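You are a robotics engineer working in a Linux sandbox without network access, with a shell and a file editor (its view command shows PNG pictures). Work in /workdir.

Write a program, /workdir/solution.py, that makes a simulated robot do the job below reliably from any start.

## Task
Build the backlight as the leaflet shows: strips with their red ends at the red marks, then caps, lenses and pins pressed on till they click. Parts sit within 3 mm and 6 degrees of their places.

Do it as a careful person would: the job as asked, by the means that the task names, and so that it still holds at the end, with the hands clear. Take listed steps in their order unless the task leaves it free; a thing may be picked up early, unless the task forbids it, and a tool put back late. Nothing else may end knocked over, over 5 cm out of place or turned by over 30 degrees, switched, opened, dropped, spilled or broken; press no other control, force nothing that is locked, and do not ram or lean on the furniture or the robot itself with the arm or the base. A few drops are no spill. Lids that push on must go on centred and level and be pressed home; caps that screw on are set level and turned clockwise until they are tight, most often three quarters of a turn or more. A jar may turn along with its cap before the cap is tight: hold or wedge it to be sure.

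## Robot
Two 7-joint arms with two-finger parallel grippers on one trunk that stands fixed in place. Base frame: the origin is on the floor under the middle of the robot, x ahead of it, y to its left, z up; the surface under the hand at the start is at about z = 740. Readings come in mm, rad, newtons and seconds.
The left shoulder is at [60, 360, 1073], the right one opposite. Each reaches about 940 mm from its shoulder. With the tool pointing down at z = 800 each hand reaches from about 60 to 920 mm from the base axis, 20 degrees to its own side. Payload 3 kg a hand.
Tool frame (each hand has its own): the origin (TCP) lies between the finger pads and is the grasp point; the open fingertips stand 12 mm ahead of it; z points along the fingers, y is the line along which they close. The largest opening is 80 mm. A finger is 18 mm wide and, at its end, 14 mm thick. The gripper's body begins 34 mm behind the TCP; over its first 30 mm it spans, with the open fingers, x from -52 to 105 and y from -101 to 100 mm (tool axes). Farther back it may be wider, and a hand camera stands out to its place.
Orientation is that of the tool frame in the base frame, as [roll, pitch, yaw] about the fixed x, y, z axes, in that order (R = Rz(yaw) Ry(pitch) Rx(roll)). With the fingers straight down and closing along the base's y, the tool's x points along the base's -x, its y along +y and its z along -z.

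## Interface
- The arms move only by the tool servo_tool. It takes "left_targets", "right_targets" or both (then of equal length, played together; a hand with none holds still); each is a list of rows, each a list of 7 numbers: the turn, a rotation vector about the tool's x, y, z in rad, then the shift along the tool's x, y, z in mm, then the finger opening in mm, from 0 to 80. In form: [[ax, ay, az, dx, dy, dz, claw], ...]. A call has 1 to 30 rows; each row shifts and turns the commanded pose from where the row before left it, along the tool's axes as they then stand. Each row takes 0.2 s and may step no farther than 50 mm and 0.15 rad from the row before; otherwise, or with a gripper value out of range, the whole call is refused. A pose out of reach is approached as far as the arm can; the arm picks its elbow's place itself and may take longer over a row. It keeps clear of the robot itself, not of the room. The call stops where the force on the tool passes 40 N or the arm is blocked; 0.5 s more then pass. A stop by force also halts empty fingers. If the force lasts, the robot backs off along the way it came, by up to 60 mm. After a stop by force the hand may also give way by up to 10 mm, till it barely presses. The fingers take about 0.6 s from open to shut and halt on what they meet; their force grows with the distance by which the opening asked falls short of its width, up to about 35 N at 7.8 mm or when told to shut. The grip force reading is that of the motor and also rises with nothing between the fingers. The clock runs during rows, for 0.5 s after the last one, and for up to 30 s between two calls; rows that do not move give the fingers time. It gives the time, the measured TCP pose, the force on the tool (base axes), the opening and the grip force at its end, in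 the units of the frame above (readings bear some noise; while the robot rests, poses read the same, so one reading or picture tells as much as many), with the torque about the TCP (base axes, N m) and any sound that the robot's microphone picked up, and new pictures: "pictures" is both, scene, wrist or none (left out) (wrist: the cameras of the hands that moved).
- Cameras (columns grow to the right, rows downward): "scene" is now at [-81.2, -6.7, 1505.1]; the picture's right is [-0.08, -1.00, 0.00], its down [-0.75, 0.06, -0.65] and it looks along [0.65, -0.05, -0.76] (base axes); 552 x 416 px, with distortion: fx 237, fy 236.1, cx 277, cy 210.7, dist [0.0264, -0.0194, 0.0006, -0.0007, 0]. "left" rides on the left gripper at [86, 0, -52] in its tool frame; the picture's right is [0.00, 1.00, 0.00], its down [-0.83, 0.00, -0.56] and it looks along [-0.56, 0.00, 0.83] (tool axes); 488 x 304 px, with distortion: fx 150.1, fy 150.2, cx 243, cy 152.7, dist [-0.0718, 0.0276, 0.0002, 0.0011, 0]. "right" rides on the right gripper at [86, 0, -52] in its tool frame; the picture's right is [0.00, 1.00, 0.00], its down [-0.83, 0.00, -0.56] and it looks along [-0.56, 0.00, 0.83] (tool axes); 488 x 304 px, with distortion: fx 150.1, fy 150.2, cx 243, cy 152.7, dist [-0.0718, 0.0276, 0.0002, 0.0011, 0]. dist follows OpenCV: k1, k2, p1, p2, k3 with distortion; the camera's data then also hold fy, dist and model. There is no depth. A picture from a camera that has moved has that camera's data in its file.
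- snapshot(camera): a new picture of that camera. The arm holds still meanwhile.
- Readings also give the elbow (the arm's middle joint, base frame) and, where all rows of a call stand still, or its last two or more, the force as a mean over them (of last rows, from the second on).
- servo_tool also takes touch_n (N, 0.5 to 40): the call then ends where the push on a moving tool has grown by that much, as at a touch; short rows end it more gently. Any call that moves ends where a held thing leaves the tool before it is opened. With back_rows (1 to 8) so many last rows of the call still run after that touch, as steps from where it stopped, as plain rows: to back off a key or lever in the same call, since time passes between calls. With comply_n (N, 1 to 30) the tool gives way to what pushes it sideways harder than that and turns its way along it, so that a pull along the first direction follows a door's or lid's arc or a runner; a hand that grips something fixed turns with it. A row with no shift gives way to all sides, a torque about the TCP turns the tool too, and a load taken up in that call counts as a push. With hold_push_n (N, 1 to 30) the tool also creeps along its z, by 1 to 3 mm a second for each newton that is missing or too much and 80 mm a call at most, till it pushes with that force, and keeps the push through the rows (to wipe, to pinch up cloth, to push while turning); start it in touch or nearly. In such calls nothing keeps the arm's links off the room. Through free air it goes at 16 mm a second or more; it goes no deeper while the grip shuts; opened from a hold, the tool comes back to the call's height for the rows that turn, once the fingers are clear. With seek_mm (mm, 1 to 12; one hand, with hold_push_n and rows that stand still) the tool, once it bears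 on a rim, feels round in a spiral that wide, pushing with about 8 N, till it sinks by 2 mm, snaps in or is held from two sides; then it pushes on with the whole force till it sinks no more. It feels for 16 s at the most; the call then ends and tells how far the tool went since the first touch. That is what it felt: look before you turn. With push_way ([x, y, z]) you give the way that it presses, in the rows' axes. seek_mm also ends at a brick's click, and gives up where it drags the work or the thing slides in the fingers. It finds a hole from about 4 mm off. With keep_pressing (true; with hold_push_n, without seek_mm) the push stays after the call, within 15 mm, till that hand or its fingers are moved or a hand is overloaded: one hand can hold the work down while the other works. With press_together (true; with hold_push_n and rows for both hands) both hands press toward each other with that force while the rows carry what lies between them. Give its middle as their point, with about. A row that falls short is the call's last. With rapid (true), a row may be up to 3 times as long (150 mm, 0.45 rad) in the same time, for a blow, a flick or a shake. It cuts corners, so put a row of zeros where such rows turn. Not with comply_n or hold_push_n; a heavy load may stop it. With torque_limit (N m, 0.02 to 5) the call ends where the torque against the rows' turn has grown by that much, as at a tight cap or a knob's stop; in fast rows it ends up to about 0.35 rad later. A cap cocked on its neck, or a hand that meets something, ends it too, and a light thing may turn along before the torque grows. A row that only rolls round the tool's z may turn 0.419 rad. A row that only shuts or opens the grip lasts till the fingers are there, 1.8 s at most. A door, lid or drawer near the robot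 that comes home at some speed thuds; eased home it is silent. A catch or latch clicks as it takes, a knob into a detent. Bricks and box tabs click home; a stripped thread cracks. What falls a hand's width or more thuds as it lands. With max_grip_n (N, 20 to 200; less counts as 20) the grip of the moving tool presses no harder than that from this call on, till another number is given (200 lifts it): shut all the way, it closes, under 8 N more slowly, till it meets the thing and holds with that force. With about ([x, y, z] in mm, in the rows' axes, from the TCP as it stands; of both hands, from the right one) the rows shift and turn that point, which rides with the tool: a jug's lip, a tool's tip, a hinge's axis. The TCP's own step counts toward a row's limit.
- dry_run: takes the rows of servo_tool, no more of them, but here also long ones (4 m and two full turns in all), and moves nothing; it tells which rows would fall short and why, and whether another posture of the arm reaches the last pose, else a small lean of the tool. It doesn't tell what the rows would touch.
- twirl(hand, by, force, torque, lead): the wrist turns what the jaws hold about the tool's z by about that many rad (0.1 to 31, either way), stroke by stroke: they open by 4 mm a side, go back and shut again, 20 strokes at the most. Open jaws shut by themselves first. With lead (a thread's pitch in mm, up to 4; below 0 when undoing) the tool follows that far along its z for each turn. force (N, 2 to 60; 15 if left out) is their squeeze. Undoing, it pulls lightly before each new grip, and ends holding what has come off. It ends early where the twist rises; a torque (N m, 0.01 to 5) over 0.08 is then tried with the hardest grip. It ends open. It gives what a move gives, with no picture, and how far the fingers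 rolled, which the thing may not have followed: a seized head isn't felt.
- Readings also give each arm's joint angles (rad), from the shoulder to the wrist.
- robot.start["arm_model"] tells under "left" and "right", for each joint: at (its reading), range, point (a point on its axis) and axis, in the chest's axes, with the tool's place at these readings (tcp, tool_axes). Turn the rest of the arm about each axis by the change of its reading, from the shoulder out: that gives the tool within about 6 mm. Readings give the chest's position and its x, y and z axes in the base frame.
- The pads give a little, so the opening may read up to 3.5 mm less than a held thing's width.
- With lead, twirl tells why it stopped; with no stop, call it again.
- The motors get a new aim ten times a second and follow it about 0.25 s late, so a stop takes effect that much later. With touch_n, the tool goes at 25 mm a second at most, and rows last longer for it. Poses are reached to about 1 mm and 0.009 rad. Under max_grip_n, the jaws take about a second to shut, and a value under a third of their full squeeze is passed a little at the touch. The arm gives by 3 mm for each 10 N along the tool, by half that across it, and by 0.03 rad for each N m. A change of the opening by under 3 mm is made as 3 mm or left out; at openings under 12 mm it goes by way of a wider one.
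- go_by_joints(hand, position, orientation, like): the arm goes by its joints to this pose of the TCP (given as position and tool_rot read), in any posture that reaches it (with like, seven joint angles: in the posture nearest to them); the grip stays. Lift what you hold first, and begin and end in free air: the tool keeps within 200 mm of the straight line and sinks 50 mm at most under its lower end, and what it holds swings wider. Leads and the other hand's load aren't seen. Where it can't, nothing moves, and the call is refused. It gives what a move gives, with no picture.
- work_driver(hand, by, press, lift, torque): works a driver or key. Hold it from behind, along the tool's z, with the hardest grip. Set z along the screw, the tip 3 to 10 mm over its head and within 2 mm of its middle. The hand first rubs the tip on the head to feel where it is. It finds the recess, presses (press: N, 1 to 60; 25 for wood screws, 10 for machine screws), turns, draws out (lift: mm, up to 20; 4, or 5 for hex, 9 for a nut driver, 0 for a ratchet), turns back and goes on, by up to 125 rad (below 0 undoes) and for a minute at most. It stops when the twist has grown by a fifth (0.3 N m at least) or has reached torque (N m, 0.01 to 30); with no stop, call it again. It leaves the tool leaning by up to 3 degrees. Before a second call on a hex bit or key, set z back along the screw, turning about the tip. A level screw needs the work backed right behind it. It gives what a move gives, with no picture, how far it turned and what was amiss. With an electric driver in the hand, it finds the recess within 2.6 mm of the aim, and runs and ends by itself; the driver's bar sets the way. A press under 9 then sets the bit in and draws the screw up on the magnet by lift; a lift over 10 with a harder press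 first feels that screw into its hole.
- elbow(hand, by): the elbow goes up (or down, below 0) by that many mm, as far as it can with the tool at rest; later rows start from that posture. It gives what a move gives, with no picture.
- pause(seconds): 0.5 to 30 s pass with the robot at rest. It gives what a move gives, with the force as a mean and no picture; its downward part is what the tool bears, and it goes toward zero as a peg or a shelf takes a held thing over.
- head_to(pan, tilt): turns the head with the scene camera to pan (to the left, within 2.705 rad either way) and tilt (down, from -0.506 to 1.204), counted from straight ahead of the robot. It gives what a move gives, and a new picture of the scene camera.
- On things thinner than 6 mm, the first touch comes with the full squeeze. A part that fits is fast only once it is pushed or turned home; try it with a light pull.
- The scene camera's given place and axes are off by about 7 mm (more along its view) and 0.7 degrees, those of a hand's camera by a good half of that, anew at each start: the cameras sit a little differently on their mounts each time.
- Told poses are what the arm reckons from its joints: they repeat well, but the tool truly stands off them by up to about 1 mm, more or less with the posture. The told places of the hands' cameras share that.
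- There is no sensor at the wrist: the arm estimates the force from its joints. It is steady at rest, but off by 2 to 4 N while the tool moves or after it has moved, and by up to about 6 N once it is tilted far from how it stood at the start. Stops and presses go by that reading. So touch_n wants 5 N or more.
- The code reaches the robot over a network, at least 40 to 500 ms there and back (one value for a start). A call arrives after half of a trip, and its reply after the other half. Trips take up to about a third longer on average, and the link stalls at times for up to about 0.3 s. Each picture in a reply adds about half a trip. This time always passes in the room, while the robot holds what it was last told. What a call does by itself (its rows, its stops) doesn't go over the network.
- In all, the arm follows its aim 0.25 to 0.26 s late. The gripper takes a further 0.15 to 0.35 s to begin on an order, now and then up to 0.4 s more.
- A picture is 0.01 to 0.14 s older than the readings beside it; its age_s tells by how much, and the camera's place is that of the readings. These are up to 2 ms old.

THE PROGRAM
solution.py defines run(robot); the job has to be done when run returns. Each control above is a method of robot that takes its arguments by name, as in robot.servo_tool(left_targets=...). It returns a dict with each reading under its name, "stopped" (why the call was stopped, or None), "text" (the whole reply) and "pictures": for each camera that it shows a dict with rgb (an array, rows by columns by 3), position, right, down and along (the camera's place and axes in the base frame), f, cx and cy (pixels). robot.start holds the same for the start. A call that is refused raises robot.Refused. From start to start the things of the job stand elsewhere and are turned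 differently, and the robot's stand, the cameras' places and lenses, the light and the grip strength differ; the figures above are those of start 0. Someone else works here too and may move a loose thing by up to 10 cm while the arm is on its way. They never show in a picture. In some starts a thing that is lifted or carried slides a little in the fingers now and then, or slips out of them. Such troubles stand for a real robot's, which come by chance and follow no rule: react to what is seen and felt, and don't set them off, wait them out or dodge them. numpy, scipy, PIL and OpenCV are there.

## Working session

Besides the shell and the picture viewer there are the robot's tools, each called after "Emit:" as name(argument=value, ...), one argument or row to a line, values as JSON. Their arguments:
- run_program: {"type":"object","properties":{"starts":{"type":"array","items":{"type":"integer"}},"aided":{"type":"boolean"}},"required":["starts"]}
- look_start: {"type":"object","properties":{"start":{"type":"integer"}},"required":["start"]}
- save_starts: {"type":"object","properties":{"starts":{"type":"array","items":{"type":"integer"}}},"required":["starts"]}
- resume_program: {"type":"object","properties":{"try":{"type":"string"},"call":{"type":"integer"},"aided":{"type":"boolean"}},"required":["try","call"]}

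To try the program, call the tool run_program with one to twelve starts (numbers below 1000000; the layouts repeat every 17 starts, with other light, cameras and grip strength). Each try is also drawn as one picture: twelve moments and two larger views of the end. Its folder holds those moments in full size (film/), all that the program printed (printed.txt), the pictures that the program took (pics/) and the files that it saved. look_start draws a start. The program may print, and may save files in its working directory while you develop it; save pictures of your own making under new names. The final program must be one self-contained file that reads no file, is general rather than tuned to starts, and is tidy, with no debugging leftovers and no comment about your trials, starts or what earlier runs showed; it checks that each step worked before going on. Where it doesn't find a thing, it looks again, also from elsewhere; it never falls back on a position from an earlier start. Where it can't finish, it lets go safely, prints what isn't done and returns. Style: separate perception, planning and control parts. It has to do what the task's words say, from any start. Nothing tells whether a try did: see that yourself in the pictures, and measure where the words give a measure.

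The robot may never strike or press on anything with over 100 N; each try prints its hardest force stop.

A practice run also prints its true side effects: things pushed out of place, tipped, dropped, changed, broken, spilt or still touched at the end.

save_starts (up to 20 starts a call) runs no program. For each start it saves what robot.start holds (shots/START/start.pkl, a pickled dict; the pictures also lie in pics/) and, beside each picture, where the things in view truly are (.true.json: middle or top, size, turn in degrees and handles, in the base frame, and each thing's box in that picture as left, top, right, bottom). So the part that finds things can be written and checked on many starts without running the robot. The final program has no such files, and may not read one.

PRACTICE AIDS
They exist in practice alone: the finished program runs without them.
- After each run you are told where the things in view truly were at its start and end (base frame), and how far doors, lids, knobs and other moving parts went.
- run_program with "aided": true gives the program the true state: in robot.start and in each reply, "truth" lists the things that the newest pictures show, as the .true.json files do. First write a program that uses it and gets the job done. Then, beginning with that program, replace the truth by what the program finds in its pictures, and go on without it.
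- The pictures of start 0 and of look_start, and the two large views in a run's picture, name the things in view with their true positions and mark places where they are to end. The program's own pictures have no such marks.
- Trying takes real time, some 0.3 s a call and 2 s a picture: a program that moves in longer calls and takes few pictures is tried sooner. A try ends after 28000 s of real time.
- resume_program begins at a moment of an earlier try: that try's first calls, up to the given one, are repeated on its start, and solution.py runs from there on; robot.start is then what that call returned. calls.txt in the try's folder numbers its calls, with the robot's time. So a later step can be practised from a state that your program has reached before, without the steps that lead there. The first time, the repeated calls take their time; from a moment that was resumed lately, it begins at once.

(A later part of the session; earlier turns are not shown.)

```bash
cd /workdir; cat src/a_geometry.py src/b1_view.py
```

```text
"""Builds the backlight: three strips, six caps, nine lenses and two pins.

The file has five parts: geometry and the parts' drawings, perception,
planning, control, and the job itself.  Lengths are in mm, angles in rad.
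"""
import contextlib
import copy
import functools
import itertools
from dataclasses import dataclass, field, replace

import cv2
import numpy as np
from numpy.lib.stride_tricks import sliding_window_view
from scipy.ndimage import gaussian_filter1d
from scipy.spatial.transform import Rotation

# =============================================================================
# Geometry
# =============================================================================

UP = np.array([0.0, 0.0, 1.0])
DEG = np.pi / 180


def vec(*values):
    return np.array(values, float)


def unit(vector):
    return vector / (np.linalg.norm(vector, axis=-1, keepdims=True) + 1e-12)


def wrap(angle):
    return (angle + np.pi) % (2 * np.pi) - np.pi


def heading(yaw):
    return vec(np.cos(yaw), np.sin(yaw), 0)


def bearing(vector):
    return float(np.arctan2(vector[1], vector[0]))


def apart(a, b):
    """Distance between two points as seen from above."""
    return float(np.hypot(a[0] - b[0], a[1] - b[1]))


def rotation(*vector):
    return cv2.Rodrigues(vec(*vector))[0]


class Frame:
    """A rigid placement; calling it maps local points to the outer frame."""

    def __init__(self, origin=(0, 0, 0), axes=np.eye(3)):
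        self.origin = np.array(origin, float)
        self.axes = np.array(axes, float)

    @classmethod
    def level(cls, origin, yaw):
        return cls(origin, rotation(0, 0, yaw))

    @classmethod
    def nudge(cls, values):
        """Three shifts followed by a rotation vector."""
        return cls(values[:3], rotation(*values[3:6]))

    def __call__(self, points):
        return np.asarray(points, float) @ self.axes.T + self.origin

    def __matmul__(self, other):
        return Frame(self(other.origin), self.axes @ other.axes)

    def inverse(self):
        return Frame(-self.axes.T @ self.origin, self.axes.T)

    @property
    def yaw(self):
        return bearing(self.axes[:, 0])

    @property
    def axis(self):
        return self.axes[:, 2]


@dataclass(frozen=True)
class Pose:
    """A tool pose with a level closing line.

    yaw is the way the hand camera faces and is not wrapped, so that it also
    tells how far the wrist is wound.  With lean above 0 the fingers point
    ahead and the camera sinks.
    """
    position: np.ndarray
    yaw: float
    lean: float = 0.0

    @property
    def frame(self):
        axes = rotation(0, 0, self.yaw) @ rotation(0, np.pi - self.lean, 0)
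        return Frame(self.position, axes)

    @classmethod
    def placing(cls, tool_point, target, yaw, lean=0.0):
        """The pose that brings a point of the tool to the target."""
        return cls(target - cls(np.zeros(3), yaw, lean).frame(tool_point), yaw, lean)

    @classmethod
    def near(cls, frame, yaw):
        """The pose nearest to a tool frame, wound about as far as yaw."""
        yaw += wrap(bearing(frame.axes[:, 1]) - np.pi / 2 - yaw)
        return cls(frame.origin, yaw, np.arctan2(frame.axis @ heading(yaw), -frame.axis[2]))

    def moved(self, shift):
        return replace(self, position=self.position + shift)

    def raised(self, height):
        return self.moved(height * UP)

    def steps_to(self, goal, longest, widest):
        """Even steps along the straight way to the goal."""
        shift, turn, tip = goal.position - self.position, goal.yaw - self.yaw, goal.lean - self.lean
        count = int(np.ceil(max(np.linalg.norm(shift) / longest, np.hypot(turn, tip) / widest, 1)))
        return [Pose(self.position + share * shift, self.yaw + share * turn, self.lean + share * tip)
                for share in np.arange(1, count + 1) / count]


def ring(radius, height, count=32):
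    angles = np.arange(count) * 2 * np.pi / count
    return np.stack([radius * np.cos(angles), radius * np.sin(angles), np.full(count, float(height))], -1)


def grid(xs, ys, z=0.0):
    """Points in rows of equal y."""
    return np.stack([*np.meshgrid(xs, ys), np.full((len(ys), len(xs)), float(z))], -1)


def block(xs, ys, top, bottom=0.0):
    """The corners of a box."""
    return np.array(list(itertools.product(xs, ys, (bottom, top))), float)


def slab(half, top, bottom=0.0):
    return block((-half[0], half[0]), (-half[1], half[1]), top, bottom)


def post(radius, top, bottom, x, y):
    return np.vstack([ring(radius, top, 12), ring(radius, bottom, 12)]) + (x, y, 0)


# =============================================================================
# Drawings of the things
# =============================================================================

NOMINAL_TABLE = 740.0

# The chassis: origin under its middle, x away from the red marks.
CHASSIS_HALF = (171.8, 103.7)
WALL_HEIGHT = 19.3
WALL_THICKNESS = 3.0
FLOOR_HEIGHT = 3.5
RIB_ROWS = (-60.0, 0.0, 60.0)
RIB_HALF_WIDTH = 6.5
RIB_HEIGHT = 10.3
STUD_HEIGHT = 21.0
MARK_SPAN = (-165.2, -152.0)
MARK_HALF_WIDTH = 10.75
MARK_HEIGHT = 5.5
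SOCKETS = ((-40.0, 30.0), (40.0, -30.0))
SOCKET_RADIUS = 7.75
SOCKET_BORE = 2.7
SOCKET_HEIGHT = 11.0
LAID_STRIP_HEIGHT = 13.0

# A strip: origin in the middle of its upper face, x away from the red end.
STRIP_HALF = (150.0, 10.0)
STRIP_THICKNESS = 2.0
STRIP_HOLES = (-118.0, 135.0)
HOLE_RADIUS = 2.3
DIODES = (-80.0, 0.0, 80.0)
DIODE_RADIUS = 2.5
DIODE_HEIGHT = 3.0
PLUG_SPAN = (-148.0, -136.0)
PLUG_HALF_WIDTH = 7.0
PLUG_HEIGHT = 6.7
PLUG = vec(sum(PLUG_SPAN) / 2, 0, PLUG_HEIGHT)

# What the parts are supplied on: origin under the middle, x along the longer side.
TRAY_HEIGHT = 12.0
HOLDER_HALF = (90.0, 62.5)
HOLDER_HOLES = ((-69.0, -25.0, TRAY_HEIGHT), (-69.0, 25.0, TRAY_HEIGHT))
HOLDER_BORE = 3.0
BOARD_HALF = (65.0, 35.0)
RACK_HALF = (100.0, 67.5)
RACK_PLATE = 5.0
RACK_HEIGHT = 18.0
RACK_BAR = (84.0, 96.0)

# The leaflet: origin in the middle of its lower edge, x toward its back.
LEAFLET_HALF_WIDTH = 210.0
LEAFLET_HEIGHT = 265.0
LEAFLET_RAKE = 110.0
LEAFLET_DEPTH = 195.0

# Each thing as convex pieces.
CHASSIS_DETAILS = (
    [post(HOLE_RADIUS, STUD_HEIGHT, RIB_HEIGHT, x, y) for x in STRIP_HOLES for y in RIB_ROWS]
    + [post(SOCKET_RADIUS, SOCKET_HEIGHT, FLOOR_HEIGHT, x, y) for x, y in SOCKETS]
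    + [block(MARK_SPAN, (y - MARK_HALF_WIDTH, y + MARK_HALF_WIDTH), MARK_HEIGHT, FLOOR_HEIGHT) for y in RIB_ROWS])
CHASSIS_PIECES = (
    [slab(CHASSIS_HALF, FLOOR_HEIGHT)]
    + [block((x * CHASSIS_HALF[0], x * (CHASSIS_HALF[0] - WALL_THICKNESS)), (-CHASSIS_HALF[1], CHASSIS_HALF[1]),
             WALL_HEIGHT + 1) for x in (-1, 1)]
    + [block((-CHASSIS_HALF[0], CHASSIS_HALF[0]), (y * CHASSIS_HALF[1], y * (CHASSIS_HALF[1] - WALL_THICKNESS)),
             WALL_HEIGHT + 1) for y in (-1, 1)]
    + [slab((STRIP_HALF[0], RIB_HALF_WIDTH), LAID_STRIP_HEIGHT - STRIP_THICKNESS) + (0, y, 0) for y in RIB_ROWS]
    + CHASSIS_DETAILS)
STRIP_DETAILS = ([block(PLUG_SPAN, (-PLUG_HALF_WIDTH, PLUG_HALF_WIDTH), PLUG_HEIGHT)]
                 + [post(DIODE_RADIUS + 1, DIODE_HEIGHT, 0, x, 0) for x in DIODES])
STRIP_PIECES = STRIP_DETAILS + [block((x, x + 30), (-STRIP_HALF[1], STRIP_HALF[1]), 0, -STRIP_THICKNESS)
                                for x in np.arange(-STRIP_HALF[0], STRIP_HALF[0], 30)]
PIECES = {
    "chassis": CHASSIS_PIECES,
    "holder": [slab(HOLDER_HALF, TRAY_HEIGHT)],
    "board": [slab(BOARD_HALF, TRAY_HEIGHT)],
    "rack": [slab(RACK_HALF, RACK_PLATE)] + [block(x * vec(*RACK_BAR), (-RACK_HALF[1], RACK_HALF[1]), RACK_HEIGHT)
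                                             for x in (-1, 1)],
    "leaflet": [block((share * LEAFLET_RAKE - 4, LEAFLET_DEPTH), (-LEAFLET_HALF_WIDTH - 4, LEAFLET_HALF_WIDTH + 4),
                      (share + 0.05) * LEAFLET_HEIGHT) for share in np.arange(0, 1, 0.05)],
}


@dataclass(frozen=True)
class Kind:
    """A small part, round about its z, with the origin in the middle of its drum.

    profile runs from the middle of the underside round to the middle of the
    top; each corner has its radius, its height and how light the face before it is.
    """
    name: str
    radius: float
    half_height: float
    profile: tuple
    colour: tuple
    brightness: tuple
    side_light: float

    @property
    def pieces(self):
        corners = [ring(radius, height, 12) for radius, height, _ in self.profile]
        return [np.vstack(pair) for pair in zip(corners, corners[1:])]

    def hoops(self):
        """Points round the part at each corner of its profile and at short steps in between."""
        corners = np.array(self.profile)[:, :2]
        return np.vstack([ring(*step, 72) for a, b in zip(corners, corners[1:])
                          for step in np.linspace(a, b, 2 + int(abs(b - a)[1] / 3))])


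CAP = Kind("cap", 6.0, 5.5,
           ((0, 2.5, 0), (2.6, 2.5, 0.1), (2.6, -5.5, 0.25), (6, -5.5, 1), (6, 4.7, 1), (5.3, 5.5, 1), (0, 5.5, 1)),
           (0.24, 0.45, 1.0), (80, 230), 0.42)
LENS = Kind("lens", 9.0, 4.1,
            ((0, -1, 0), (4.3, -1, 0.62), (4.3, -4.1, 0.9), (8.9, -4.1, 1), (8.9, 2.5, 1), (7.7, 4.1, 1),
             (2.3, 4.1, 1), (0, 4.1, 0.64)),
            (0.92, 0.975, 1.0), (130, 270), 0.34)
PIN = Kind("pin", 6.5, 4.0,
           ((0, -10.5, 0), (1.5, -10.5, 1), (2.5, -9.3, 1), (2.5, -4, 0.85), (6.5, -4, 1), (6.5, 4, 1), (3.5, 4, 1),
            (1, 16.7, 1), (0, 16.7, 1)),
           (1.0, 0.99, 0.88), (130, 270), 0.5)
PEG_TIP = vec(0, 0, -10.5)


@dataclass(eq=False)
class Part:
    """A part whose axis has fallen from upright by tilt, toward yaw; quality is how well its picture was explained."""
    kind: Kind
    centre: np.ndarray
    yaw: float = 0.0
    tilt: float = 0.0
    quality: float = 1.0

    @classmethod
    def at(cls, kind, frame):
        return cls(kind, frame.origin, bearing(frame.axis), float(np.arccos(np.clip(frame.axis[2], -1, 1))))

    @property
    def frame(self):
        return Frame(self.centre, rotation(0, 0, self.yaw) @ rotation(0, self.tilt, 0))

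    @property
    def upright(self):
        return self.tilt < 12 * DEG

    @property
    def inverted(self):
        return self.tilt > 168 * DEG

    @property
    def clearance(self):
        """How far the centre lies above the lowest edge of the drum."""
        return self.kind.radius * np.sin(self.tilt) + self.kind.half_height * abs(np.cos(self.tilt))


# The gripper, in the tool frame.
CAMERA = vec(86, 0, -52)
CAMERA_TILT = 34 * DEG
CAMERA_PROFILE = ((32, -62), (68, -62), (88, -49), (105, -63), (105, -90))
FINGER_TIP = 12.0
FINGER_HALF_WIDTH = 9.0
FINGER_THICKNESS = 14.0


def finger_boxes(opening):
    """Lower and upper corners of the boxes that hold both fingers."""
    gap = opening / 2
    one = [((-FINGER_HALF_WIDTH, gap, -7), (FINGER_HALF_WIDTH, gap + FINGER_THICKNESS, FINGER_TIP)),
           ((-10, gap + 3, -16), (10, gap + 20, -4)),
           ((-11, gap + 5, -40), (11, gap + 27, -14))]
    other = [((a[0], -b[1], a[2]), (b[0], -a[1], b[2])) for a, b in one]
    return np.array(one + other, float)


PALM_BOX = np.array([(-32, -102, -100), (32, 102, -35)], float)


# =============================================================================
# Perception: pictures and outline fitting
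# =============================================================================

# Colour mixes in which the inside of an outline is brighter than its outside.
BRIGHT = vec(1, 1, 1) / 3
DARK = -BRIGHT
PALE = vec(1, 0, 0)
RED = vec(1, -0.5, -0.5)
BLUE = vec(-0.5, -0.5, 1)
YELLOW = vec(0.5, 0.5, -1)
NOT_GREEN = vec(2, -1.8, 0)
# Stands for an outline whose inside may differ from its outside in any way.
ANY = np.zeros(3)

TABLE_COLOUR = vec(70, 105, 97)


def colour_test(reds, blues, greens=(0, 999)):
    """A test for colours whose red and blue, as shares of green, and whose green lie in those ranges."""
    def test(rgb):
        red, green, blue = np.moveaxis(rgb + 2, -1, 0)
        return ((reds[0] * green < red) & (red < reds[1] * green) & (blues[0] * green < blue)
                & (blue < blues[1] * green) & (greens[0] < green) & (green < greens[1]))
    return test


is_table = colour_test((0.5, 0.79), (0.8, 1.06), (35, 170))
is_neutral = colour_test((0.82, 1.12), (0.8, 1.15), (62, 999))
is_pale = colour_test((0.82, 1.12), (0.78, 1.15), (125, 999))
is_black = colour_test((0.8, 1.3), (0.9, 1.4), (0, 66))
is_wood = colour_test((1.08, 1.7), (0.35, 0.86))
is_blue = colour_test((0, 1.0), (1.35, 99), (20, 999))
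is_red = colour_test((1.9, 99), (0.6, 2.0), (15, 999))
is_yellow = colour_test((1.02, 1.6), (0, 0.7), (70, 999))


@dataclass
class Optics:
    """What has been learnt about one camera: its mount error and colour cast."""
    mount: Frame = field(default_factory=Frame)
    gain: np.ndarray = field(default_factory=lambda: np.ones(3))
    calibrated: bool = False

    @property
    def doubt(self):
        """How far off the gripper may seem to be."""
        return 1.0 if self.calibrated else 5.0


class View:
    """One picture of a hand camera, with the tool's pose and the points of its load at that moment."""

    def __init__(self, picture, optics, tool, opening, load=()):
        self.rgb = np.asarray(picture["rgb"], np.float32)
        self.optics, self.tool = optics, tool
        self.gripper_boxes = [*finger_boxes(opening), PALM_BOX]
        self.load_boxes = [(load.min(0), load.max(0))] if len(load) else []
        left, _, right = np.linalg.svd(
            np.array([picture["right"], picture["down"], picture["along"]], float).T)
        self.told = Frame(picture["position"], left @ right)
        self.focal = vec(picture["f"], picture.get("fy", picture["f"]))
        self.centre = vec(picture["cx"], picture["cy"])
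        self.distortion = np.asarray(picture.get("dist", np.zeros(5)), float)
        self.backdrop = None

    @property
    def camera(self):
        return self.told @ self.optics.mount

    @property
    def of_load(self):
        """The same view for looking at the load instead of past it."""
        view = copy.copy(self)
        view.load_boxes = []
        return view

    def project(self, points):
        local = self.camera.inverse()(points)
        depth = np.maximum(local[..., 2], 1.0)
        x, y = local[..., 0] / depth, local[..., 1] / depth
        k1, k2, p1, p2, k3 = self.distortion
        r2 = x * x + y * y
        bulge = 1 + r2 * (k1 + r2 * (k2 + r2 * k3))
        bent = np.stack([x * bulge + 2 * p1 * x * y + p2 * (r2 + 2 * x * x),
                         y * bulge + p1 * (r2 + 2 * y * y) + 2 * p2 * x * y], -1)
        return np.clip(bent * self.focal + self.centre, -1e4, 1e4)

    def sees(self, points, border=3):
        """Which points lie in the picture and are not behind the gripper or its load."""
        pixels = self.project(points)
        size = vec(*self.rgb.shape[1::-1])
        seen = ((pixels > border) & (pixels < size - 1 - border)).all(-1)
        to_tool = self.tool.inverse()
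        eye = to_tool(self.camera.origin)
        step = 1 / (to_tool(np.asarray(points, float)[seen]) - eye + 1e-9)
        free = np.ones(len(step), bool)
        for low, high in self.gripper_boxes + self.load_boxes:
            a = (low - self.optics.doubt - eye) * step
            b = (high + self.optics.doubt - eye) * step
            enter, leave = np.minimum(a, b).max(-1), np.maximum(a, b).min(-1)
            free &= (enter > leave) | (enter > 1) | (leave < 0)
        seen[seen] = free
        return seen

    def shows(self, part):
        return self.sees(part.centre + ring(12, 0, 6)).all() and unit(self.camera.origin - part.centre)[2] > 0.5

    @property
    def rays(self):
        """The direction of every pixel."""
        height, width, _ = self.rgb.shape
        flat = (grid(range(width), range(height))[..., :2] - self.centre) / self.focal
        flat = cv2.undistortPoints(flat.reshape(-1, 1, 2), np.eye(3), self.distortion).reshape(height, width, 2)
        return unit(np.dstack([flat, np.ones((height, width))]) @ self.camera.axes.T)

    def at_height(self, rays, height):
        eye = self.camera.origin
        return eye + rays * (height - eye[2]) / np.minimum(rays[..., 2:], -0.01)

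    def blobs(self, test, rays, allowed=True):
        """The mean ray and the number of pixels of each region that passes a colour test."""
        mask = test(self.rgb * self.optics.gain) & allowed & (rays[..., 2] < -0.45)
        count, labels = cv2.connectedComponents(mask.astype(np.uint8))
        sums = np.stack([np.bincount(labels[mask], rays[mask][:, k], count) for k in range(3)], -1)
        return list(zip(unit(sums), np.bincount(labels[mask], minlength=count)))[1:]

    def colours_at(self, pixels):
        pixels = pixels.astype(np.float32)
        return self.optics.gain.astype(np.float32) * cv2.remap(
            self.rgb, pixels[..., 0], pixels[..., 1], cv2.INTER_LINEAR,
            borderMode=cv2.BORDER_REPLICATE)

    def colours(self, points):
        """The colours of those points that can be seen."""
        points = np.asarray(points, float).reshape(-1, 3)
        points = points[self.sees(points)]
        return self.colours_at(self.project(points)[None])[0] if len(points) else np.zeros((0, 3))

    def find_edges(self, points, outline, axes, reach):
        """Searches across an outline for the steepest fall in its colour mix.

        Returns which points are visible, at which an edge was found, the
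        outward normals in the picture and the edge's offsets along them.
        """
        pixels = self.project(points)
        along = unit(self.project(points + 0.1 * outline.tangents @ axes.T) - pixels)
        normals = np.stack([-along[:, 1], along[:, 0]], -1)
        steps = np.arange(-reach - 2, reach + 2.01, 0.25)
        colours = self.colours_at(pixels[:, None] + steps[:, None] * normals[:, None])
        falls = -4 * gaussian_filter1d(colours, 2.2, axis=1, order=1)
        fall = np.where(outline.mixes.any(1)[:, None], np.einsum("nsc,nc->ns", falls, outline.mixes),
                        np.hypot(falls @ BRIGHT * 0.7, falls @ YELLOW * 1.5))
        inner = fall[:, 8:-8]
        peaks = (inner >= fall[:, 7:-9]) & (inner >= fall[:, 9:-7])
        favour = 1 - 0.4 * (steps[8:-8] / reach) ** 2
        best = np.where(peaks, inner * favour, -1).argmax(1)
        index = np.arange(len(points))
        before, peak, after = (fall[index, best + k] for k in (7, 8, 9))
        offsets = steps[best + 8] + 0.125 * (before - after) / np.minimum(before - 2 * peak + after, -1e-6)
        visible = self.sees(points)
        return visible, visible & peaks[index, best] & (peak > 4.0), normals, offsets


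@dataclass
class Outline:
    """Points on a thing's edges, running anticlockwise round the brighter side."""
    points: np.ndarray
    tangents: np.ndarray
    mixes: np.ndarray

    @classmethod
    def of(cls, points, tangents, mix):
        return cls(points, unit(tangents), np.tile(mix, (len(points), 1)))

    @classmethod
    def join(cls, outlines):
        return cls(*(np.concatenate(column) for column in zip(*(vars(o).values() for o in outlines))))

    @classmethod
    def line(cls, start, end, mix, spacing=3.0, trim=0.0):
        start, end = vec(*start), vec(*end)
        length = np.linalg.norm(end - start)
        shares = np.linspace(trim, length - trim, max(2, round((length - 2 * trim) / spacing) + 1)) / length
        return cls.of(start + shares[:, None] * (end - start), np.tile(end - start, (len(shares), 1)), mix)

    @classmethod
    def rectangle(cls, xs, ys, z, mix, spacing=3.0, trim=2.0):
        corners = [(xs[0], ys[0], z), (xs[1], ys[0], z), (xs[1], ys[1], z), (xs[0], ys[1], z)]
        return cls.join([cls.line(a, b, mix, spacing, trim)
                         for a, b in zip(corners, corners[1:] + corners[:1])])

    @classmethod
    def circle(cls, centre, radius, mix, count=16):
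        spokes = ring(1.0, 0.0, count)
        return cls.of(vec(*centre) + radius * spokes, np.cross(UP, spokes), mix)

    @classmethod
    def silhouette(cls, pieces, eye, mix, spacing=1.5):
        """The outer contour of a union of convex point sets, as seen from eye."""
        ahead = unit(np.concatenate(pieces).mean(0) - eye)
        right = unit(np.cross(ahead, vec(0.36, 0.48, 0.8) if abs(ahead[2]) < 0.4 else vec(1, 0, 0)))
        basis = np.stack([right, np.cross(right, ahead)], -1)

        def flat(points):
            return (100 * (points - eye) @ basis / ((points - eye) @ ahead)[:, None]).astype(np.float32)

        hulls = [piece[cv2.convexHull(flat(piece), returnPoints=False)[:, 0]] for piece in pieces]
        outlines = []
        for hull in hulls:
            loop = np.vstack([hull, hull[:1]])
            run = np.concatenate([[0], np.linalg.norm(np.diff(flat(loop), axis=0), axis=1).cumsum()])
            at = np.arange(0.01, run[-1], spacing)
            side = np.searchsorted(run, at) - 1
            sides = loop[side + 1] - loop[side]
            points = loop[side] + sides * ((at - run[side]) / (run[side + 1] - run[side]))[:, None]
            keep = np.ones(len(points), bool)
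            for other in hulls:
                if other is not hull:
                    polygon = flat(other)
                    keep &= [cv2.pointPolygonTest(polygon, p.tolist(), True) < -0.7 for p in flat(points)]
            outlines.append(cls.of(points[keep], sides[keep], mix))
        return cls.join(outlines)

    def where(self, keep):
        return Outline(*(column[keep] for column in vars(self).values()))


@dataclass
class Fit:
    values: np.ndarray
    support: float
    count: int


def fit_outline(views, outline_from, place, spread, reaches, start=None):
    """Moves a model until its outline lies on the edges in all the views.

    outline_from(eye) gives the outline for an eye in the model's frame, and
    place(values, view) the model's frame.  spread is how far each value is
    expected to lie from zero, reaches the search widths in pixels.  The
    result's support is the share of the visible outline that lies on an edge.
    """
    spread = np.asarray(spread, float)
    values = np.zeros(len(spread)) if start is None else np.array(start, float)
    hits = shown = 0
    for reach in reaches:
        slopes, misses, mixes, shown = [], [], [], 0
        for view in views:
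            frame = place(values, view)
            outline = outline_from(frame.inverse()(view.camera.origin))
            if not len(outline.points):
                continue
            visible, found, normals, offsets = view.find_edges(frame(outline.points), outline, frame.axes, reach)
            points = outline.points[found]
            base = view.project(frame(points))
            moved = [view.project(place(values + 0.01 * step, view)(points)) for step in np.diag(spread)]
            slopes.append(100 * np.einsum("knc,nc->nk", np.array(moved) - base, normals[found]))
            misses.append(offsets[found])
            mixes.append(outline.mixes[found])
            shown += visible.sum()
        if sum(map(len, misses)) < 6:
            return Fit(values, 0.0, 0)
        misses = np.concatenate(misses)
        # Blur makes bright things look a little larger; allow for it in each colour mix.
        groups = np.unique(np.concatenate(mixes), axis=0, return_inverse=True)[1].ravel()
        slopes = np.hstack([np.concatenate(slopes), 0.25 * np.eye(groups.max() + 1)[groups]])
        pull = np.zeros(slopes.shape[1])
        pull[:len(spread)] = values / spread
        step = np.zeros(slopes.shape[1])
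        for scale in np.geomspace(reach, max(0.35, reach / 6), 5):
            weights = 1 / (1 + ((misses - slopes @ step) / scale) ** 2) / 0.5 ** 2
            weighted = slopes.T * weights
            step = np.linalg.solve(weighted @ slopes + np.eye(len(step)), weighted @ misses - pull)
        values = values + step[:len(spread)] * spread
        hits = int((abs(misses - slopes @ step) < 0.7).sum())
    return Fit(values, hits / max(shown, 1), hits)
```

```bash
cd /workdir; cat src/b2_chassis.py src/b3_parts.py
```

```text
# =============================================================================
# Perception: the large things
# =============================================================================

class Overview:
    """Several views merged into one plan of the workplace, at one height."""

    GRAIN = 4.0

    def __init__(self, views, height):
        self.points = grid(np.arange(200, 1100, self.GRAIN), np.arange(-800, 801, self.GRAIN), height)
        self.colours = [view.colours_at(view.project(self.points)) for view in views]
        self.weights = [view.sees(self.points) * unit(view.camera.origin - self.points)[..., 2] ** 4
                        for view in views]

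    def votes(self, test):
        """From 1 where all views pass a colour test to -1 where none does; 0 where none sees."""
        return (sum(weight * np.where(test(colours), 1, -1) for colours, weight in zip(self.colours, self.weights))
                / (sum(self.weights) + 0.01))

    def covered_by(self, frame, half, margin=0.0):
        return (abs(frame.inverse()(self.points)[..., :2]) < vec(*half) + margin).all(-1)

    def best_match(self, votes, pattern, size, yaws):
        """Where a pattern agrees best with the votes: the score, 2 at most, and its x, y and yaw.

        pattern(x, y) gives the regions that should and that should not have votes.
        """
        steps = np.arange(-(size // self.GRAIN), size // self.GRAIN + 1) * self.GRAIN
        best = (-np.inf,)
        for yaw in yaws:
            x, y, _ = np.moveaxis(grid(steps, steps) @ rotation(0, 0, yaw), -1, 0)
            inside, around = pattern(x, y)
            scores = cv2.filter2D(votes, -1, inside / inside.sum() - around / around.sum(),
                                  borderType=cv2.BORDER_CONSTANT)
            cell = np.unravel_index(scores.argmax(), scores.shape)
            best = max(best, (scores[cell], *self.points[cell][:2], yaw))
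        return best

    def find_box(self, votes, half, table, least):
        def pattern(x, y):
            beyond = np.maximum(abs(x) - half[0], abs(y) - half[1])
            return beyond < -2, (beyond > 3) & (beyond < 14)

        score, x, y, yaw = self.best_match(votes, pattern, np.hypot(*half) + 20, np.arange(0, 180, 3) * DEG)
        return Frame.level((x, y, table), yaw) if score > least else None


def slid(frame):
    """Placement for fit_outline: a frame that slides, rises and turns about its z."""
    return lambda values, _view=None: frame @ Frame.level(values[:3], values[3])


def nudged(frame):
    """Placement for fit_outline: a frame that moves freely."""
    return lambda values, _view=None: frame @ Frame.nudge(values)


def fit_level(views, outline_from, frame, spread, reaches):
    fit = fit_outline(views, outline_from, slid(frame), spread, reaches)
    return slid(frame)(fit.values), fit


def both_ways(frame):
    return [frame, frame @ Frame.level((0, 0, 0), np.pi)]


def balance_colours(views, table):
    """A first white balance, from the colour that fills most of the workplace."""
    points = grid(np.arange(350, 800, 10), np.arange(-600, 601, 10), table)
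    colours = np.concatenate([view.colours(points) for view in views]) + 1
    greener = colours[colours[:, 0] < np.percentile(colours[:, 0] / colours[:, 1], 50) * colours[:, 1]]
    views[0].optics.gain = views[0].optics.gain * TABLE_COLOUR / np.median(greener, axis=0)


def top_edges(half, height, mix):
    """Outline of a box's top, for fit_outline."""
    outline = Outline.rectangle((-half[0], half[0]), (-half[1], half[1]), height, mix, spacing=8, trim=6)
    return lambda _eye: outline


def box_contour(half, height, mix):
    return lambda eye: Outline.silhouette([slab(half, height)], eye, mix, spacing=3)


rim_outline = top_edges(CHASSIS_HALF, WALL_HEIGHT, NOT_GREEN)
holder_outline = box_contour(HOLDER_HALF, TRAY_HEIGHT, NOT_GREEN + DARK)


def over_the_wall(outline, eye):
    """Leaves out what the chassis' own walls hide."""
    shares = (WALL_HEIGHT - outline.points[:, 2:]) / (eye[2] - outline.points[:, 2:])
    crossing = outline.points + shares * (eye - outline.points)
    return outline.where((abs(crossing[:, :2]) < vec(*CHASSIS_HALF) - WALL_THICKNESS - 2).all(1))


def socket_outline(eye, x=0.0, y=0.0):
    body = np.vstack([ring(SOCKET_RADIUS, MARK_HEIGHT), ring(SOCKET_RADIUS, SOCKET_HEIGHT)]) + vec(x, y, 0)
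    return Outline.join([Outline.silhouette([body], eye, DARK, spacing=2),
                         Outline.circle((x, y, SOCKET_HEIGHT), SOCKET_BORE, DARK, 12)])


def chassis_outline(eye, bare_rows=RIB_ROWS):
    """The red marks, the sockets and the far edges of the ribs that are still bare."""
    pieces = [socket_outline(eye, x, y) for x, y in SOCKETS]
    for y in RIB_ROWS:
        mark = Outline.rectangle(MARK_SPAN, (y - MARK_HALF_WIDTH, y + MARK_HALF_WIDTH), MARK_HEIGHT, RED)
        lid = RIB_HEIGHT if y in bare_rows else LAID_STRIP_HEIGHT + PLUG_HEIGHT
        hidden_from = -STRIP_HALF[0] - 1 - max(0.0, eye[0] + STRIP_HALF[0]) * (lid - MARK_HEIGHT) / (eye[2] - lid)
        pieces.append(mark.where(mark.points[:, 0] < hidden_from))
    for y in bare_rows:
        for side in (-1, 1):
            edge = y + side * RIB_HALF_WIDTH
            if side * (edge - eye[1]) > 0:
                pieces.append(Outline.line((side * 110, edge, RIB_HEIGHT), (-side * 110, edge, RIB_HEIGHT),
                                           DARK, spacing=12))
    return over_the_wall(Outline.join(pieces), eye)


def find_chassis(views, table):
    """Searches the whole table for the chassis; returns its frame, or None."""
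    overview = Overview(views, table + WALL_HEIGHT)
    frame = overview.find_box(overview.votes(is_neutral), CHASSIS_HALF, table, 1.0)
    if frame is None:
        return None
    frame, _ = fit_level(views, rim_outline, frame, (10, 10, 0.01, 0.05), (6, 4, 3))
    marks = grid(np.arange(MARK_SPAN[0] - 4, MARK_SPAN[1] + 9, 2), np.add.outer(RIB_ROWS, (-6, 0, 6)).ravel(),
                 MARK_HEIGHT)
    redness = [sum((view.colours(way(marks)) @ RED > 30).sum() for view in views) for way in both_ways(frame)]
    return both_ways(frame)[int(np.argmax(redness))] if max(redness) > 2 * min(redness) + 5 else None


def darkest_spot(view, point, scope=7.0):
    """Looks for a hole of the holder near a point; returns how much darker than the top it is, and its middle."""
    steps = np.arange(-scope - 4, scope + 4.1, 0.5)
    points = point + grid(steps, steps)
    if not view.sees(point + ring(scope, 0, 8)).all():
        return 0.0, point
    light = cv2.GaussianBlur(view.colours_at(view.project(points)).mean(-1), (0, 0), 3)
    inner = np.s_[8:-8, 8:-8]
    cell = np.unravel_index(light[inner].argmin(), light[inner].shape)
    return 1 - light[inner][cell] / np.percentile(light, 30), points[inner][cell]


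def find_hole(view, point):
    """The middle of the holder's hole near a point, or None."""
    darkness, spot = darkest_spot(view, point)
    if darkness < 0.25:
        return None
    rim = Outline.circle((0, 0, 0), HOLDER_BORE, DARK)
    return fit_level([view], lambda _eye: rim, Frame(spot), (1, 1, 0.01, 0.001), (2, 2))[0].origin


def find_furniture(views, table):
    """Finds the chassis, the leaflet and what the parts are supplied on; returns their frames by name."""
    found = {"chassis": find_chassis(views, table)}
    low, trays = Overview(views, table), Overview(views, table + TRAY_HEIGHT)
    elsewhere = ~trays.covered_by(found["chassis"], CHASSIS_HALF, 4) if found["chassis"] else 1
    green, wood = trays.votes(is_table), trays.votes(is_wood)

    def lower_edge(x, y):
        along = abs(y) < LEAFLET_HALF_WIDTH
        beside = (abs(abs(y) - LEAFLET_HALF_WIDTH - 25) < 15) & (abs(x - 8) < 8)
        return along & (x > 3) & (x < 45), (along & (x < -4) & (x > -20)) | beside

    score, x, y, yaw = low.best_match(-low.votes(is_table) * elsewhere * (low.points[..., 0] > 700), lower_edge,
                                      LEAFLET_HALF_WIDTH + 50, np.arange(-44, 45, 2) * DEG)
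    if score > 1.2:
        found["leaflet"] = Frame.level((x, y, table), yaw)
        elsewhere = elsewhere & ~trays.covered_by(found["leaflet"] @ Frame((200, 0, 0)), (200, LEAFLET_HALF_WIDTH), 20)
    found["holder"] = trays.find_box(np.maximum(trays.votes(is_black), -green - 1) * elsewhere, HOLDER_HALF, table, 1.0)
    found["board"] = trays.find_box(wood * elsewhere, BOARD_HALF, table, 1.3)
    if found["board"]:
        elsewhere = elsewhere & ~trays.covered_by(found["board"], BOARD_HALF, 6)
    found["rack"] = trays.find_box(np.where(elsewhere, (wood - green) / 2, -1), RACK_HALF, table, 0.7)
    for name, outline_from in (("holder", holder_outline), ("board", top_edges(BOARD_HALF, TRAY_HEIGHT, PALE)),
                               ("rack", top_edges(RACK_HALF, RACK_PLATE, NOT_GREEN))):
        if found[name]:
            found[name], _ = fit_level(views, outline_from, found[name], (4, 4, 0.01, 0.04), (3, 2, 2))
    if found["holder"]:
        found["holder"] = max(both_ways(found["holder"]), key=lambda way: sum(
            darkest_spot(view, hole)[0] ** 2 for view in views for hole in way(HOLDER_HOLES)))
    return {name: frame for name, frame in found.items() if frame}


def calibrate(views, chassis):
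    """Learns a camera's mount error and colour cast from its views of the bare chassis.

    Returns the chassis' frame as that arm sees it, or None if the views don't agree.
    """
    optics = views[0].optics

    def place(values, view):
        return (view.camera @ Frame.nudge(values[4:]).inverse() @ view.told.inverse()
                @ slid(chassis)(values))

    spread = (8, 8, 0.05, 0.03, 5, 5, 5, 0.01, 0.01, 0.01)
    rough = fit_outline(views, rim_outline, place, spread, (14, 10, 6, 4, 3))
    fine = fit_outline(views, chassis_outline, place, spread, (4, 3, 2, 2, 2), rough.values)
    if fine.support < 0.6:
        return None
    optics.mount, optics.calibrated = Frame.nudge(fine.values[4:]), True
    chassis = slid(chassis)(fine.values)
    floor = chassis(grid(range(-120, 121, 10), (-36, -24, 24, 36), FLOOR_HEIGHT))
    white = np.concatenate([view.colours(floor) for view in views])
    white = white[((white / optics.gain).max(1) < 250) & (white.min(1) > 120)]
    if len(white):
        optics.gain = optics.gain / np.median(white / white[:, 1:2], axis=0)
    return chassis


def strip_outline(_eye=None):
    x, y = STRIP_HALF
    return Outline.join(
        [Outline.line((-side * 130, -side * y, 0), (side * 130, -side * y, 0), ANY, 8) for side in (1, -1)]
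        + [Outline.circle((x, 0, 0), HOLE_RADIUS, DARK, 8) for x in STRIP_HOLES]
        + [Outline.circle((x, 0, DIODE_HEIGHT), DIODE_RADIUS, YELLOW, 12) for x in DIODES]
        + [Outline.rectangle(PLUG_SPAN, (-PLUG_HALF_WIDTH, PLUG_HALF_WIDTH), PLUG_HEIGHT, RED, 4)])


def fit_strip(views, frame, spread=(6, 6, 6, 0.05, 0.03, 0.03)):
    """Refines a strip's frame; returns None if no strip is there."""
    fit = fit_outline(views, strip_outline, nudged(frame), spread, (5, 3, 2, 2))
    return frame @ Frame.nudge(fit.values) if fit.support > 0.56 and fit.count > 25 else None


def find_strips(views, table):
    """Finds strips by a red plug with three yellow diodes in line."""
    yaws = np.arange(0, 360, 0.5) * DEG
    probes = np.array([[(x + dx, 0, DIODE_HEIGHT) for dx in (0, -9, 9)] for x in DIODES]) - PLUG
    fan = np.stack([probes @ rotation(0, 0, yaw).T for yaw in yaws])
    plugs = [(view, ray) for view in views for ray, pixels in view.blobs(is_red, view.rays) if pixels > 5]
    strips = []
    for view, ray in sorted(plugs, key=lambda plug: plug[1][2]):
        guesses = np.array([view.at_height(ray, table + height + PLUG_HEIGHT) for height in range(2, 24, 3)])
        if any(apart(guess, strip(PLUG)) < 12 for guess in guesses for strip in strips):
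            continue
        points = (guesses[:, None, None, None] + fan).reshape(-1, 3, 3)
        yellow = np.array([other.colours_at(other.project(points)) @ YELLOW for other in views])
        seen = np.array([other.sees(points[:, 0]) for other in views])
        contrast = (seen * (yellow[..., 0] - yellow[..., 1:].max(-1))).max(0).clip(0, 50)
        scores = contrast.reshape(len(guesses), len(yaws), len(DIODES)).sum(-1)
        index, turn = np.unravel_index(scores.argmax(), scores.shape)
        guess = Frame.level(guesses[index], yaws[turn]) @ Frame(-PLUG)
        # The two arms don't quite agree, so only one of them is asked.
        nearest = sorted((other for other in views if other.optics is view.optics),
                         key=lambda other: (other is not view, apart(other.camera.origin, guess.origin)))
        strip = scores.max() > 45 and fit_strip(nearest[:3], guess)
        if strip and all(apart(strip.origin, other.origin) > 12 for other in strips):
            strips.append(strip)
    return strips


# =============================================================================
# Perception: the small parts
# =============================================================================

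@functools.lru_cache
def surface(kind):
    """Dense points on a part, with their normals and albedos."""
    points, normals, albedos = [], [], []
    for (r0, z0, _), (r1, z1, albedo) in zip(kind.profile, kind.profile[1:]):
        length = np.hypot(r1 - r0, z1 - z0)
        for share in np.arange(0.15, length, 0.3) / length:
            radius = r0 + share * (r1 - r0)
            spokes = ring(1, 0, int(radius * 21) + 4)
            points.append(radius * spokes + (z0 + share * (z1 - z0)) * UP)
            normals.append((spokes * (z1 - z0) - (r1 - r0) * UP) / length)
            albedos.append(np.full(len(spokes), albedo))
    return np.vstack(points), np.vstack(normals), np.concatenate(albedos)


@dataclass
class Sighting:
    """A part as matched in the view from eye; gain is how much of the picture it explains."""
    part: Part
    eye: np.ndarray
    gain: float

    @property
    def ray(self):
        return unit(self.part.centre - self.eye)


def running_median(image, known, half=30, stride=3):
    """The median of the known pixels within half of each one along its row."""
    padded = np.pad(np.where(known[..., None], image, np.nan), ((0, 0), (half, half), (0, 0)), constant_values=np.nan)
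    windows = np.sort(sliding_window_view(padded, 2 * half + 1, axis=1)[:, ::stride])
    middle = np.isfinite(windows).sum(-1, keepdims=True) // 2
    medians = np.nan_to_num(np.take_along_axis(windows, middle, -1)[..., 0])
    return cv2.resize(medians, image.shape[1::-1])


class Backdrop:
    """How the chassis and its surroundings would look in a view with nothing small in them.

    The view is drawn as a plan.  All that is large runs along the chassis, or
    across it at the ends, so a running median that way leaves only that.
    """

    HALF = (200, 132)

    def __init__(self, view, chassis, details):
        self.eye, self.chassis = chassis.inverse()(view.camera.origin), chassis
        plan = grid(*(np.arange(-half, half + 1) for half in self.HALF), SOCKET_HEIGHT)
        self.points = chassis(plan)
        self.plain = np.ones(plan.shape[:2], np.float32)
        for piece in details:
            cv2.fillConvexPoly(self.plain, cv2.convexHull(self.cells(chassis(piece)).round().astype(np.int32)), 0)
        self.plain = cv2.erode(self.plain, cv2.getStructuringElement(cv2.MORPH_ELLIPSE, (5, 5)))
        known = view.sees(self.points) & (self.plain > 0)
        colours = view.colours_at(view.project(self.points))
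        ends = self.at_the_ends(plan)
        across = running_median(colours.swapaxes(0, 1), (known & ends).T).swapaxes(0, 1)
        self.colours = np.where(ends[..., None], across, running_median(colours, known & ~ends))
        self.difference = (colours - self.colours) * known[..., None]

    def at_the_ends(self, plan):
        """Which lines of sight pass the strips and meet the chassis, or the table, nearer to an end than to a side."""
        ends, met = np.zeros((2, *plan.shape[:2]), bool)
        for height in np.linspace(WALL_HEIGHT, 0, 15):
            points = self.eye + (plan - self.eye) * (height - self.eye[2]) / (SOCKET_HEIGHT - self.eye[2])
            x, y = (abs(points[..., k]) - CHASSIS_HALF[k] for k in (0, 1))
            ends = np.where(met, ends, x > y)
            met |= (np.maximum(x, y) < 0) & ((np.maximum(x, y) > -WALL_THICKNESS) | (height < FLOOR_HEIGHT))
        return ends & (abs(plan[..., 0]) > STRIP_HALF[0])

    def cells(self, points):
        """Where the lines of sight to some points cross the plan."""
        rays = self.chassis.inverse()(points) - self.eye
        crossings = self.eye + rays * (SOCKET_HEIGHT - self.eye[2]) / np.minimum(rays[..., 2:], -1)
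        return (crossings[..., :2] + self.HALF).astype(np.float32)

    def holds(self, point):
        return bool((abs(self.chassis.inverse()(point)[:2]) < CHASSIS_HALF).all())

    def behind(self, points, elsewhere):
        """The backdrop's colours behind some points, or else those given, and whether it is plain there."""
        cells = self.cells(points)
        colours = cv2.remap(self.colours, cells, None, cv2.INTER_LINEAR, np.float32(elsewhere), cv2.BORDER_TRANSPARENT)
        return colours, cv2.remap(self.plain, cells, None, cv2.INTER_NEAREST, borderValue=1)

    def spots(self):
        """The points at which something of a part's size differs most from the backdrop."""
        smooth = cv2.GaussianBlur(self.difference, (0, 0), 1.2)
        oddness = np.hypot(smooth @ BRIGHT, 3 * (smooth @ BLUE)) / (self.colours @ BRIGHT + 40)
        oddness = cv2.GaussianBlur(oddness.clip(0, 0.3), (0, 0), 5)
        return self.points[(oddness == cv2.dilate(oddness, np.ones((13, 13)))) & (oddness > 0.075)]


class Patch:
    """A small square of a view, redrawn as if the camera faced it, in which parts are matched."""

    GRAIN = 0.5
    STAMP = 42
    SHADOW_WIDTH, SHADOW_DEPTH = 3.2, 0.8
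    FAINTEST = 38000

    def __init__(self, view, part, scope, backdrop=None):
        centre, self.eye = part.centre, view.camera.origin
        ahead = unit(centre - self.eye)
        right = unit(np.cross(view.camera.axes[:, 1], ahead))
        self.frame = Frame(centre, np.stack([right, np.cross(ahead, right), ahead], -1))
        self.distance = np.linalg.norm(centre - self.eye)
        self.blur = 0.8 * self.distance / view.focal[0] / self.GRAIN
        self.scope = round(scope / self.GRAIN)
        steps = np.arange(-self.scope - 2 * self.STAMP, self.scope + 2 * self.STAMP + 1) * self.GRAIN
        points = self.frame(grid(steps, steps))
        rgb = view.colours_at(view.project(points))
        inner = np.s_[self.STAMP:-self.STAMP, self.STAMP:-self.STAMP]
        background = cv2.medianBlur(rgb.clip(0, 255).astype(np.uint8), 2 * self.STAMP + 1)[inner]
        background, plain = backdrop.behind(points[inner], background) if backdrop else (background, 1)
        on_white = bool(backdrop) and backdrop.holds(centre)
        self.bounced_light = 0.15 * on_white
        # A cap, and all that lies on white, is told by its hue, so what a shadow could do counts for less.
        shadow = unit(np.median(background, axis=(0, 1)))
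        discount = 0.8 if on_white else 0.7 if part.kind is CAP else 0.0
        self.metric = np.float32(np.eye(3) - discount * np.outer(shadow, shadow))
        self.background = background @ self.metric
        self.difference = rgb[inner] @ self.metric - self.background
        self.seen = np.float32(view.sees(points[inner]) * plain)

    def paint(self, offsets, shades, blur):
        """Draws points, given from the middle of the patch, the later over the earlier."""
        local = offsets @ self.frame.axes
        cells = np.round(local[:, :2] / (1 + local[:, 2:] / self.distance) / self.GRAIN).astype(int) + self.STAMP
        layer = np.zeros((2 * self.STAMP + 1,) * 2, np.float32)
        layer[tuple(cells.clip(0, 2 * self.STAMP).T[::-1])] = shades
        return cv2.GaussianBlur(layer, (0, 0), blur)

    def draw(self, part):
        """How a part in the middle of the patch, with its shadow, would cover it, and how light it would be."""
        points, normals, albedos = surface(part.kind)
        turn = part.frame.axes
        facing = np.flatnonzero(normals @ (turn.T @ self.frame.axis) < 0.2)
        facing = facing[np.argsort(-points[facing] @ (turn.T @ self.frame.axis))]
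        lights = vec(0.1, part.kind.side_light, 1) + self.bounced_light * vec(1, 1, 0)
        shades = albedos[facing] * np.interp(normals[facing] @ turn[2], (-1, 0, 1), lights)
        cover, light = (self.paint(points[facing] @ turn.T, layer, self.blur) for layer in (1, shades))
        footprint = points[normals @ turn[2] > 0.3] @ turn.T * (1, 1, 0) - part.clearance * UP
        shadow = self.paint(footprint, self.SHADOW_DEPTH, self.SHADOW_WIDTH / self.GRAIN)
        return cover + shadow * (1 - cover), light

    def match(self, part):
        """Slides a part's picture over the patch to where it explains most of what differs from the background."""
        def slide(image, stamp):
            return cv2.matchTemplate(image * self.seen, stamp, cv2.TM_CCORR)

        cover, light = self.draw(part)
        colour = np.float32(part.kind.colour) @ self.metric
        agreement = slide(self.difference @ colour, light) + slide(self.background @ colour, light * cover)
        energy = slide(np.float32(colour @ colour), light ** 2) + 1e-3
        hiding = (2 * slide((self.difference * self.background).sum(-1), cover)
                  + slide((self.background ** 2).sum(-1), cover ** 2))
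        brightness = (agreement / energy).clip(*part.kind.brightness)
        gains = 2 * brightness * agreement - brightness ** 2 * energy - hiding
        row, column = (index + 1 for index in np.unravel_index(gains[1:-1, 1:-1].argmax(), gains[1:-1, 1:-1].shape))
        shift = [index - self.scope + np.clip((a - c) / min(2 * (a - 2 * b + c), -1e-6), -1, 1)
                 for index, (a, b, c) in ((column, gains[row, column - 1:column + 2]),
                                          (row, gains[row - 1:row + 2, column]))]
        around = cv2.dilate((light > 0.1).astype(np.float32), np.ones((7, 7), np.uint8))
        window = np.s_[row:row + len(cover), column:column + len(cover)]
        total = ((self.difference[window] ** 2).sum(-1) * self.seen[window] * around).sum()
        shown = (self.seen[window] * light).sum() / light.sum()
        gain = gains[row, column] * self.GRAIN ** 2
        quality = gains[row, column] / (total + 1) if shown > 0.6 and gain > self.FAINTEST else 0.0
        return Sighting(replace(part, centre=self.frame(vec(*shift, 0) * self.GRAIN), quality=quality), self.eye, gain)


def attitudes(kind):
    """The ways in which a part may rest on a level surface."""
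    standing = [(0.0, 0.0)] if kind is PIN else [(0.0, 0.0), (0.0, np.pi)]
    return standing + [(yaw, np.pi / 2) for yaw in np.arange(0, 360, 20) * DEG]


def best_sightings(patches, guess):
    """Finds the kind and attitude that best explain all the patches; returns a sighting for each."""
    def merit(sightings):
        tilt = sightings[0].part.tilt
        likelihood = 1.0 if tilt in (0, np.pi) else 0.99 if tilt == np.pi / 2 else 0.94
        return likelihood * sum(sighting.gain for sighting in sightings)

    def best_of(trials):
        return max(([patch.match(trial) for patch in patches] for trial in trials), key=merit)

    def refined(best, *steps):
        for name, step in steps:
            part = best[0].part
            best = best_of(replace(part, **{name: getattr(part, name) + k * step * DEG}) for k in (0, -1, 1, -2, 2))
        return best

    kinds = [CAP] if guess.kind is CAP else [LENS, PIN]
    best = best_of(Part(kind, guess.centre, *attitude) for kind in kinds for attitude in attitudes(kind))
    if best[0].part.tilt == np.pi / 2:
        best = refined(best, ("yaw", 6), ("tilt", 15), ("yaw", 3))
        best = refined(best, *[("tilt", 5)] * (best[0].part.tilt != np.pi / 2), ("yaw", 1.5))
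    return best


def triangulate(sightings, height, doubt):
    """The point nearest to all the rays, given that it lies about that high."""
    normal, moment = np.outer(UP, UP) / doubt ** 2, UP * height / doubt ** 2
    for sighting in sightings:
        across = np.eye(3) - np.outer(sighting.ray, sighting.ray)
        weight = (250 / np.linalg.norm(sighting.part.centre - sighting.eye)) ** 2
        normal, moment = normal + weight * across, moment + weight * across @ sighting.eye
    return np.linalg.solve(normal, moment)


def strip_in_hand(view, hold):
    """Where a strip lies in the tool's frame, even if it has slid or swung between the pads, or None."""
    spread, best = (3, 1, 1.5, 0.02, 0.03, 0.01), (0.7, None)
    for shift, swing in itertools.product((0, -7, 7), vec(0, -4, 4, -9, 9, -15, 15) * DEG):
        guess = Frame((shift, 0, 0), rotation(0, swing, 0)) @ hold
        fit = fit_outline([view.of_load], strip_outline, nudged(view.tool @ guess), spread, (5, 3, 2, 2))
        if fit.support > best[0] and fit.count > 25:
            best = (fit.support, guess @ Frame.nudge(fit.values))
        if best[0] > 0.82:
            break
    return best[1]
```

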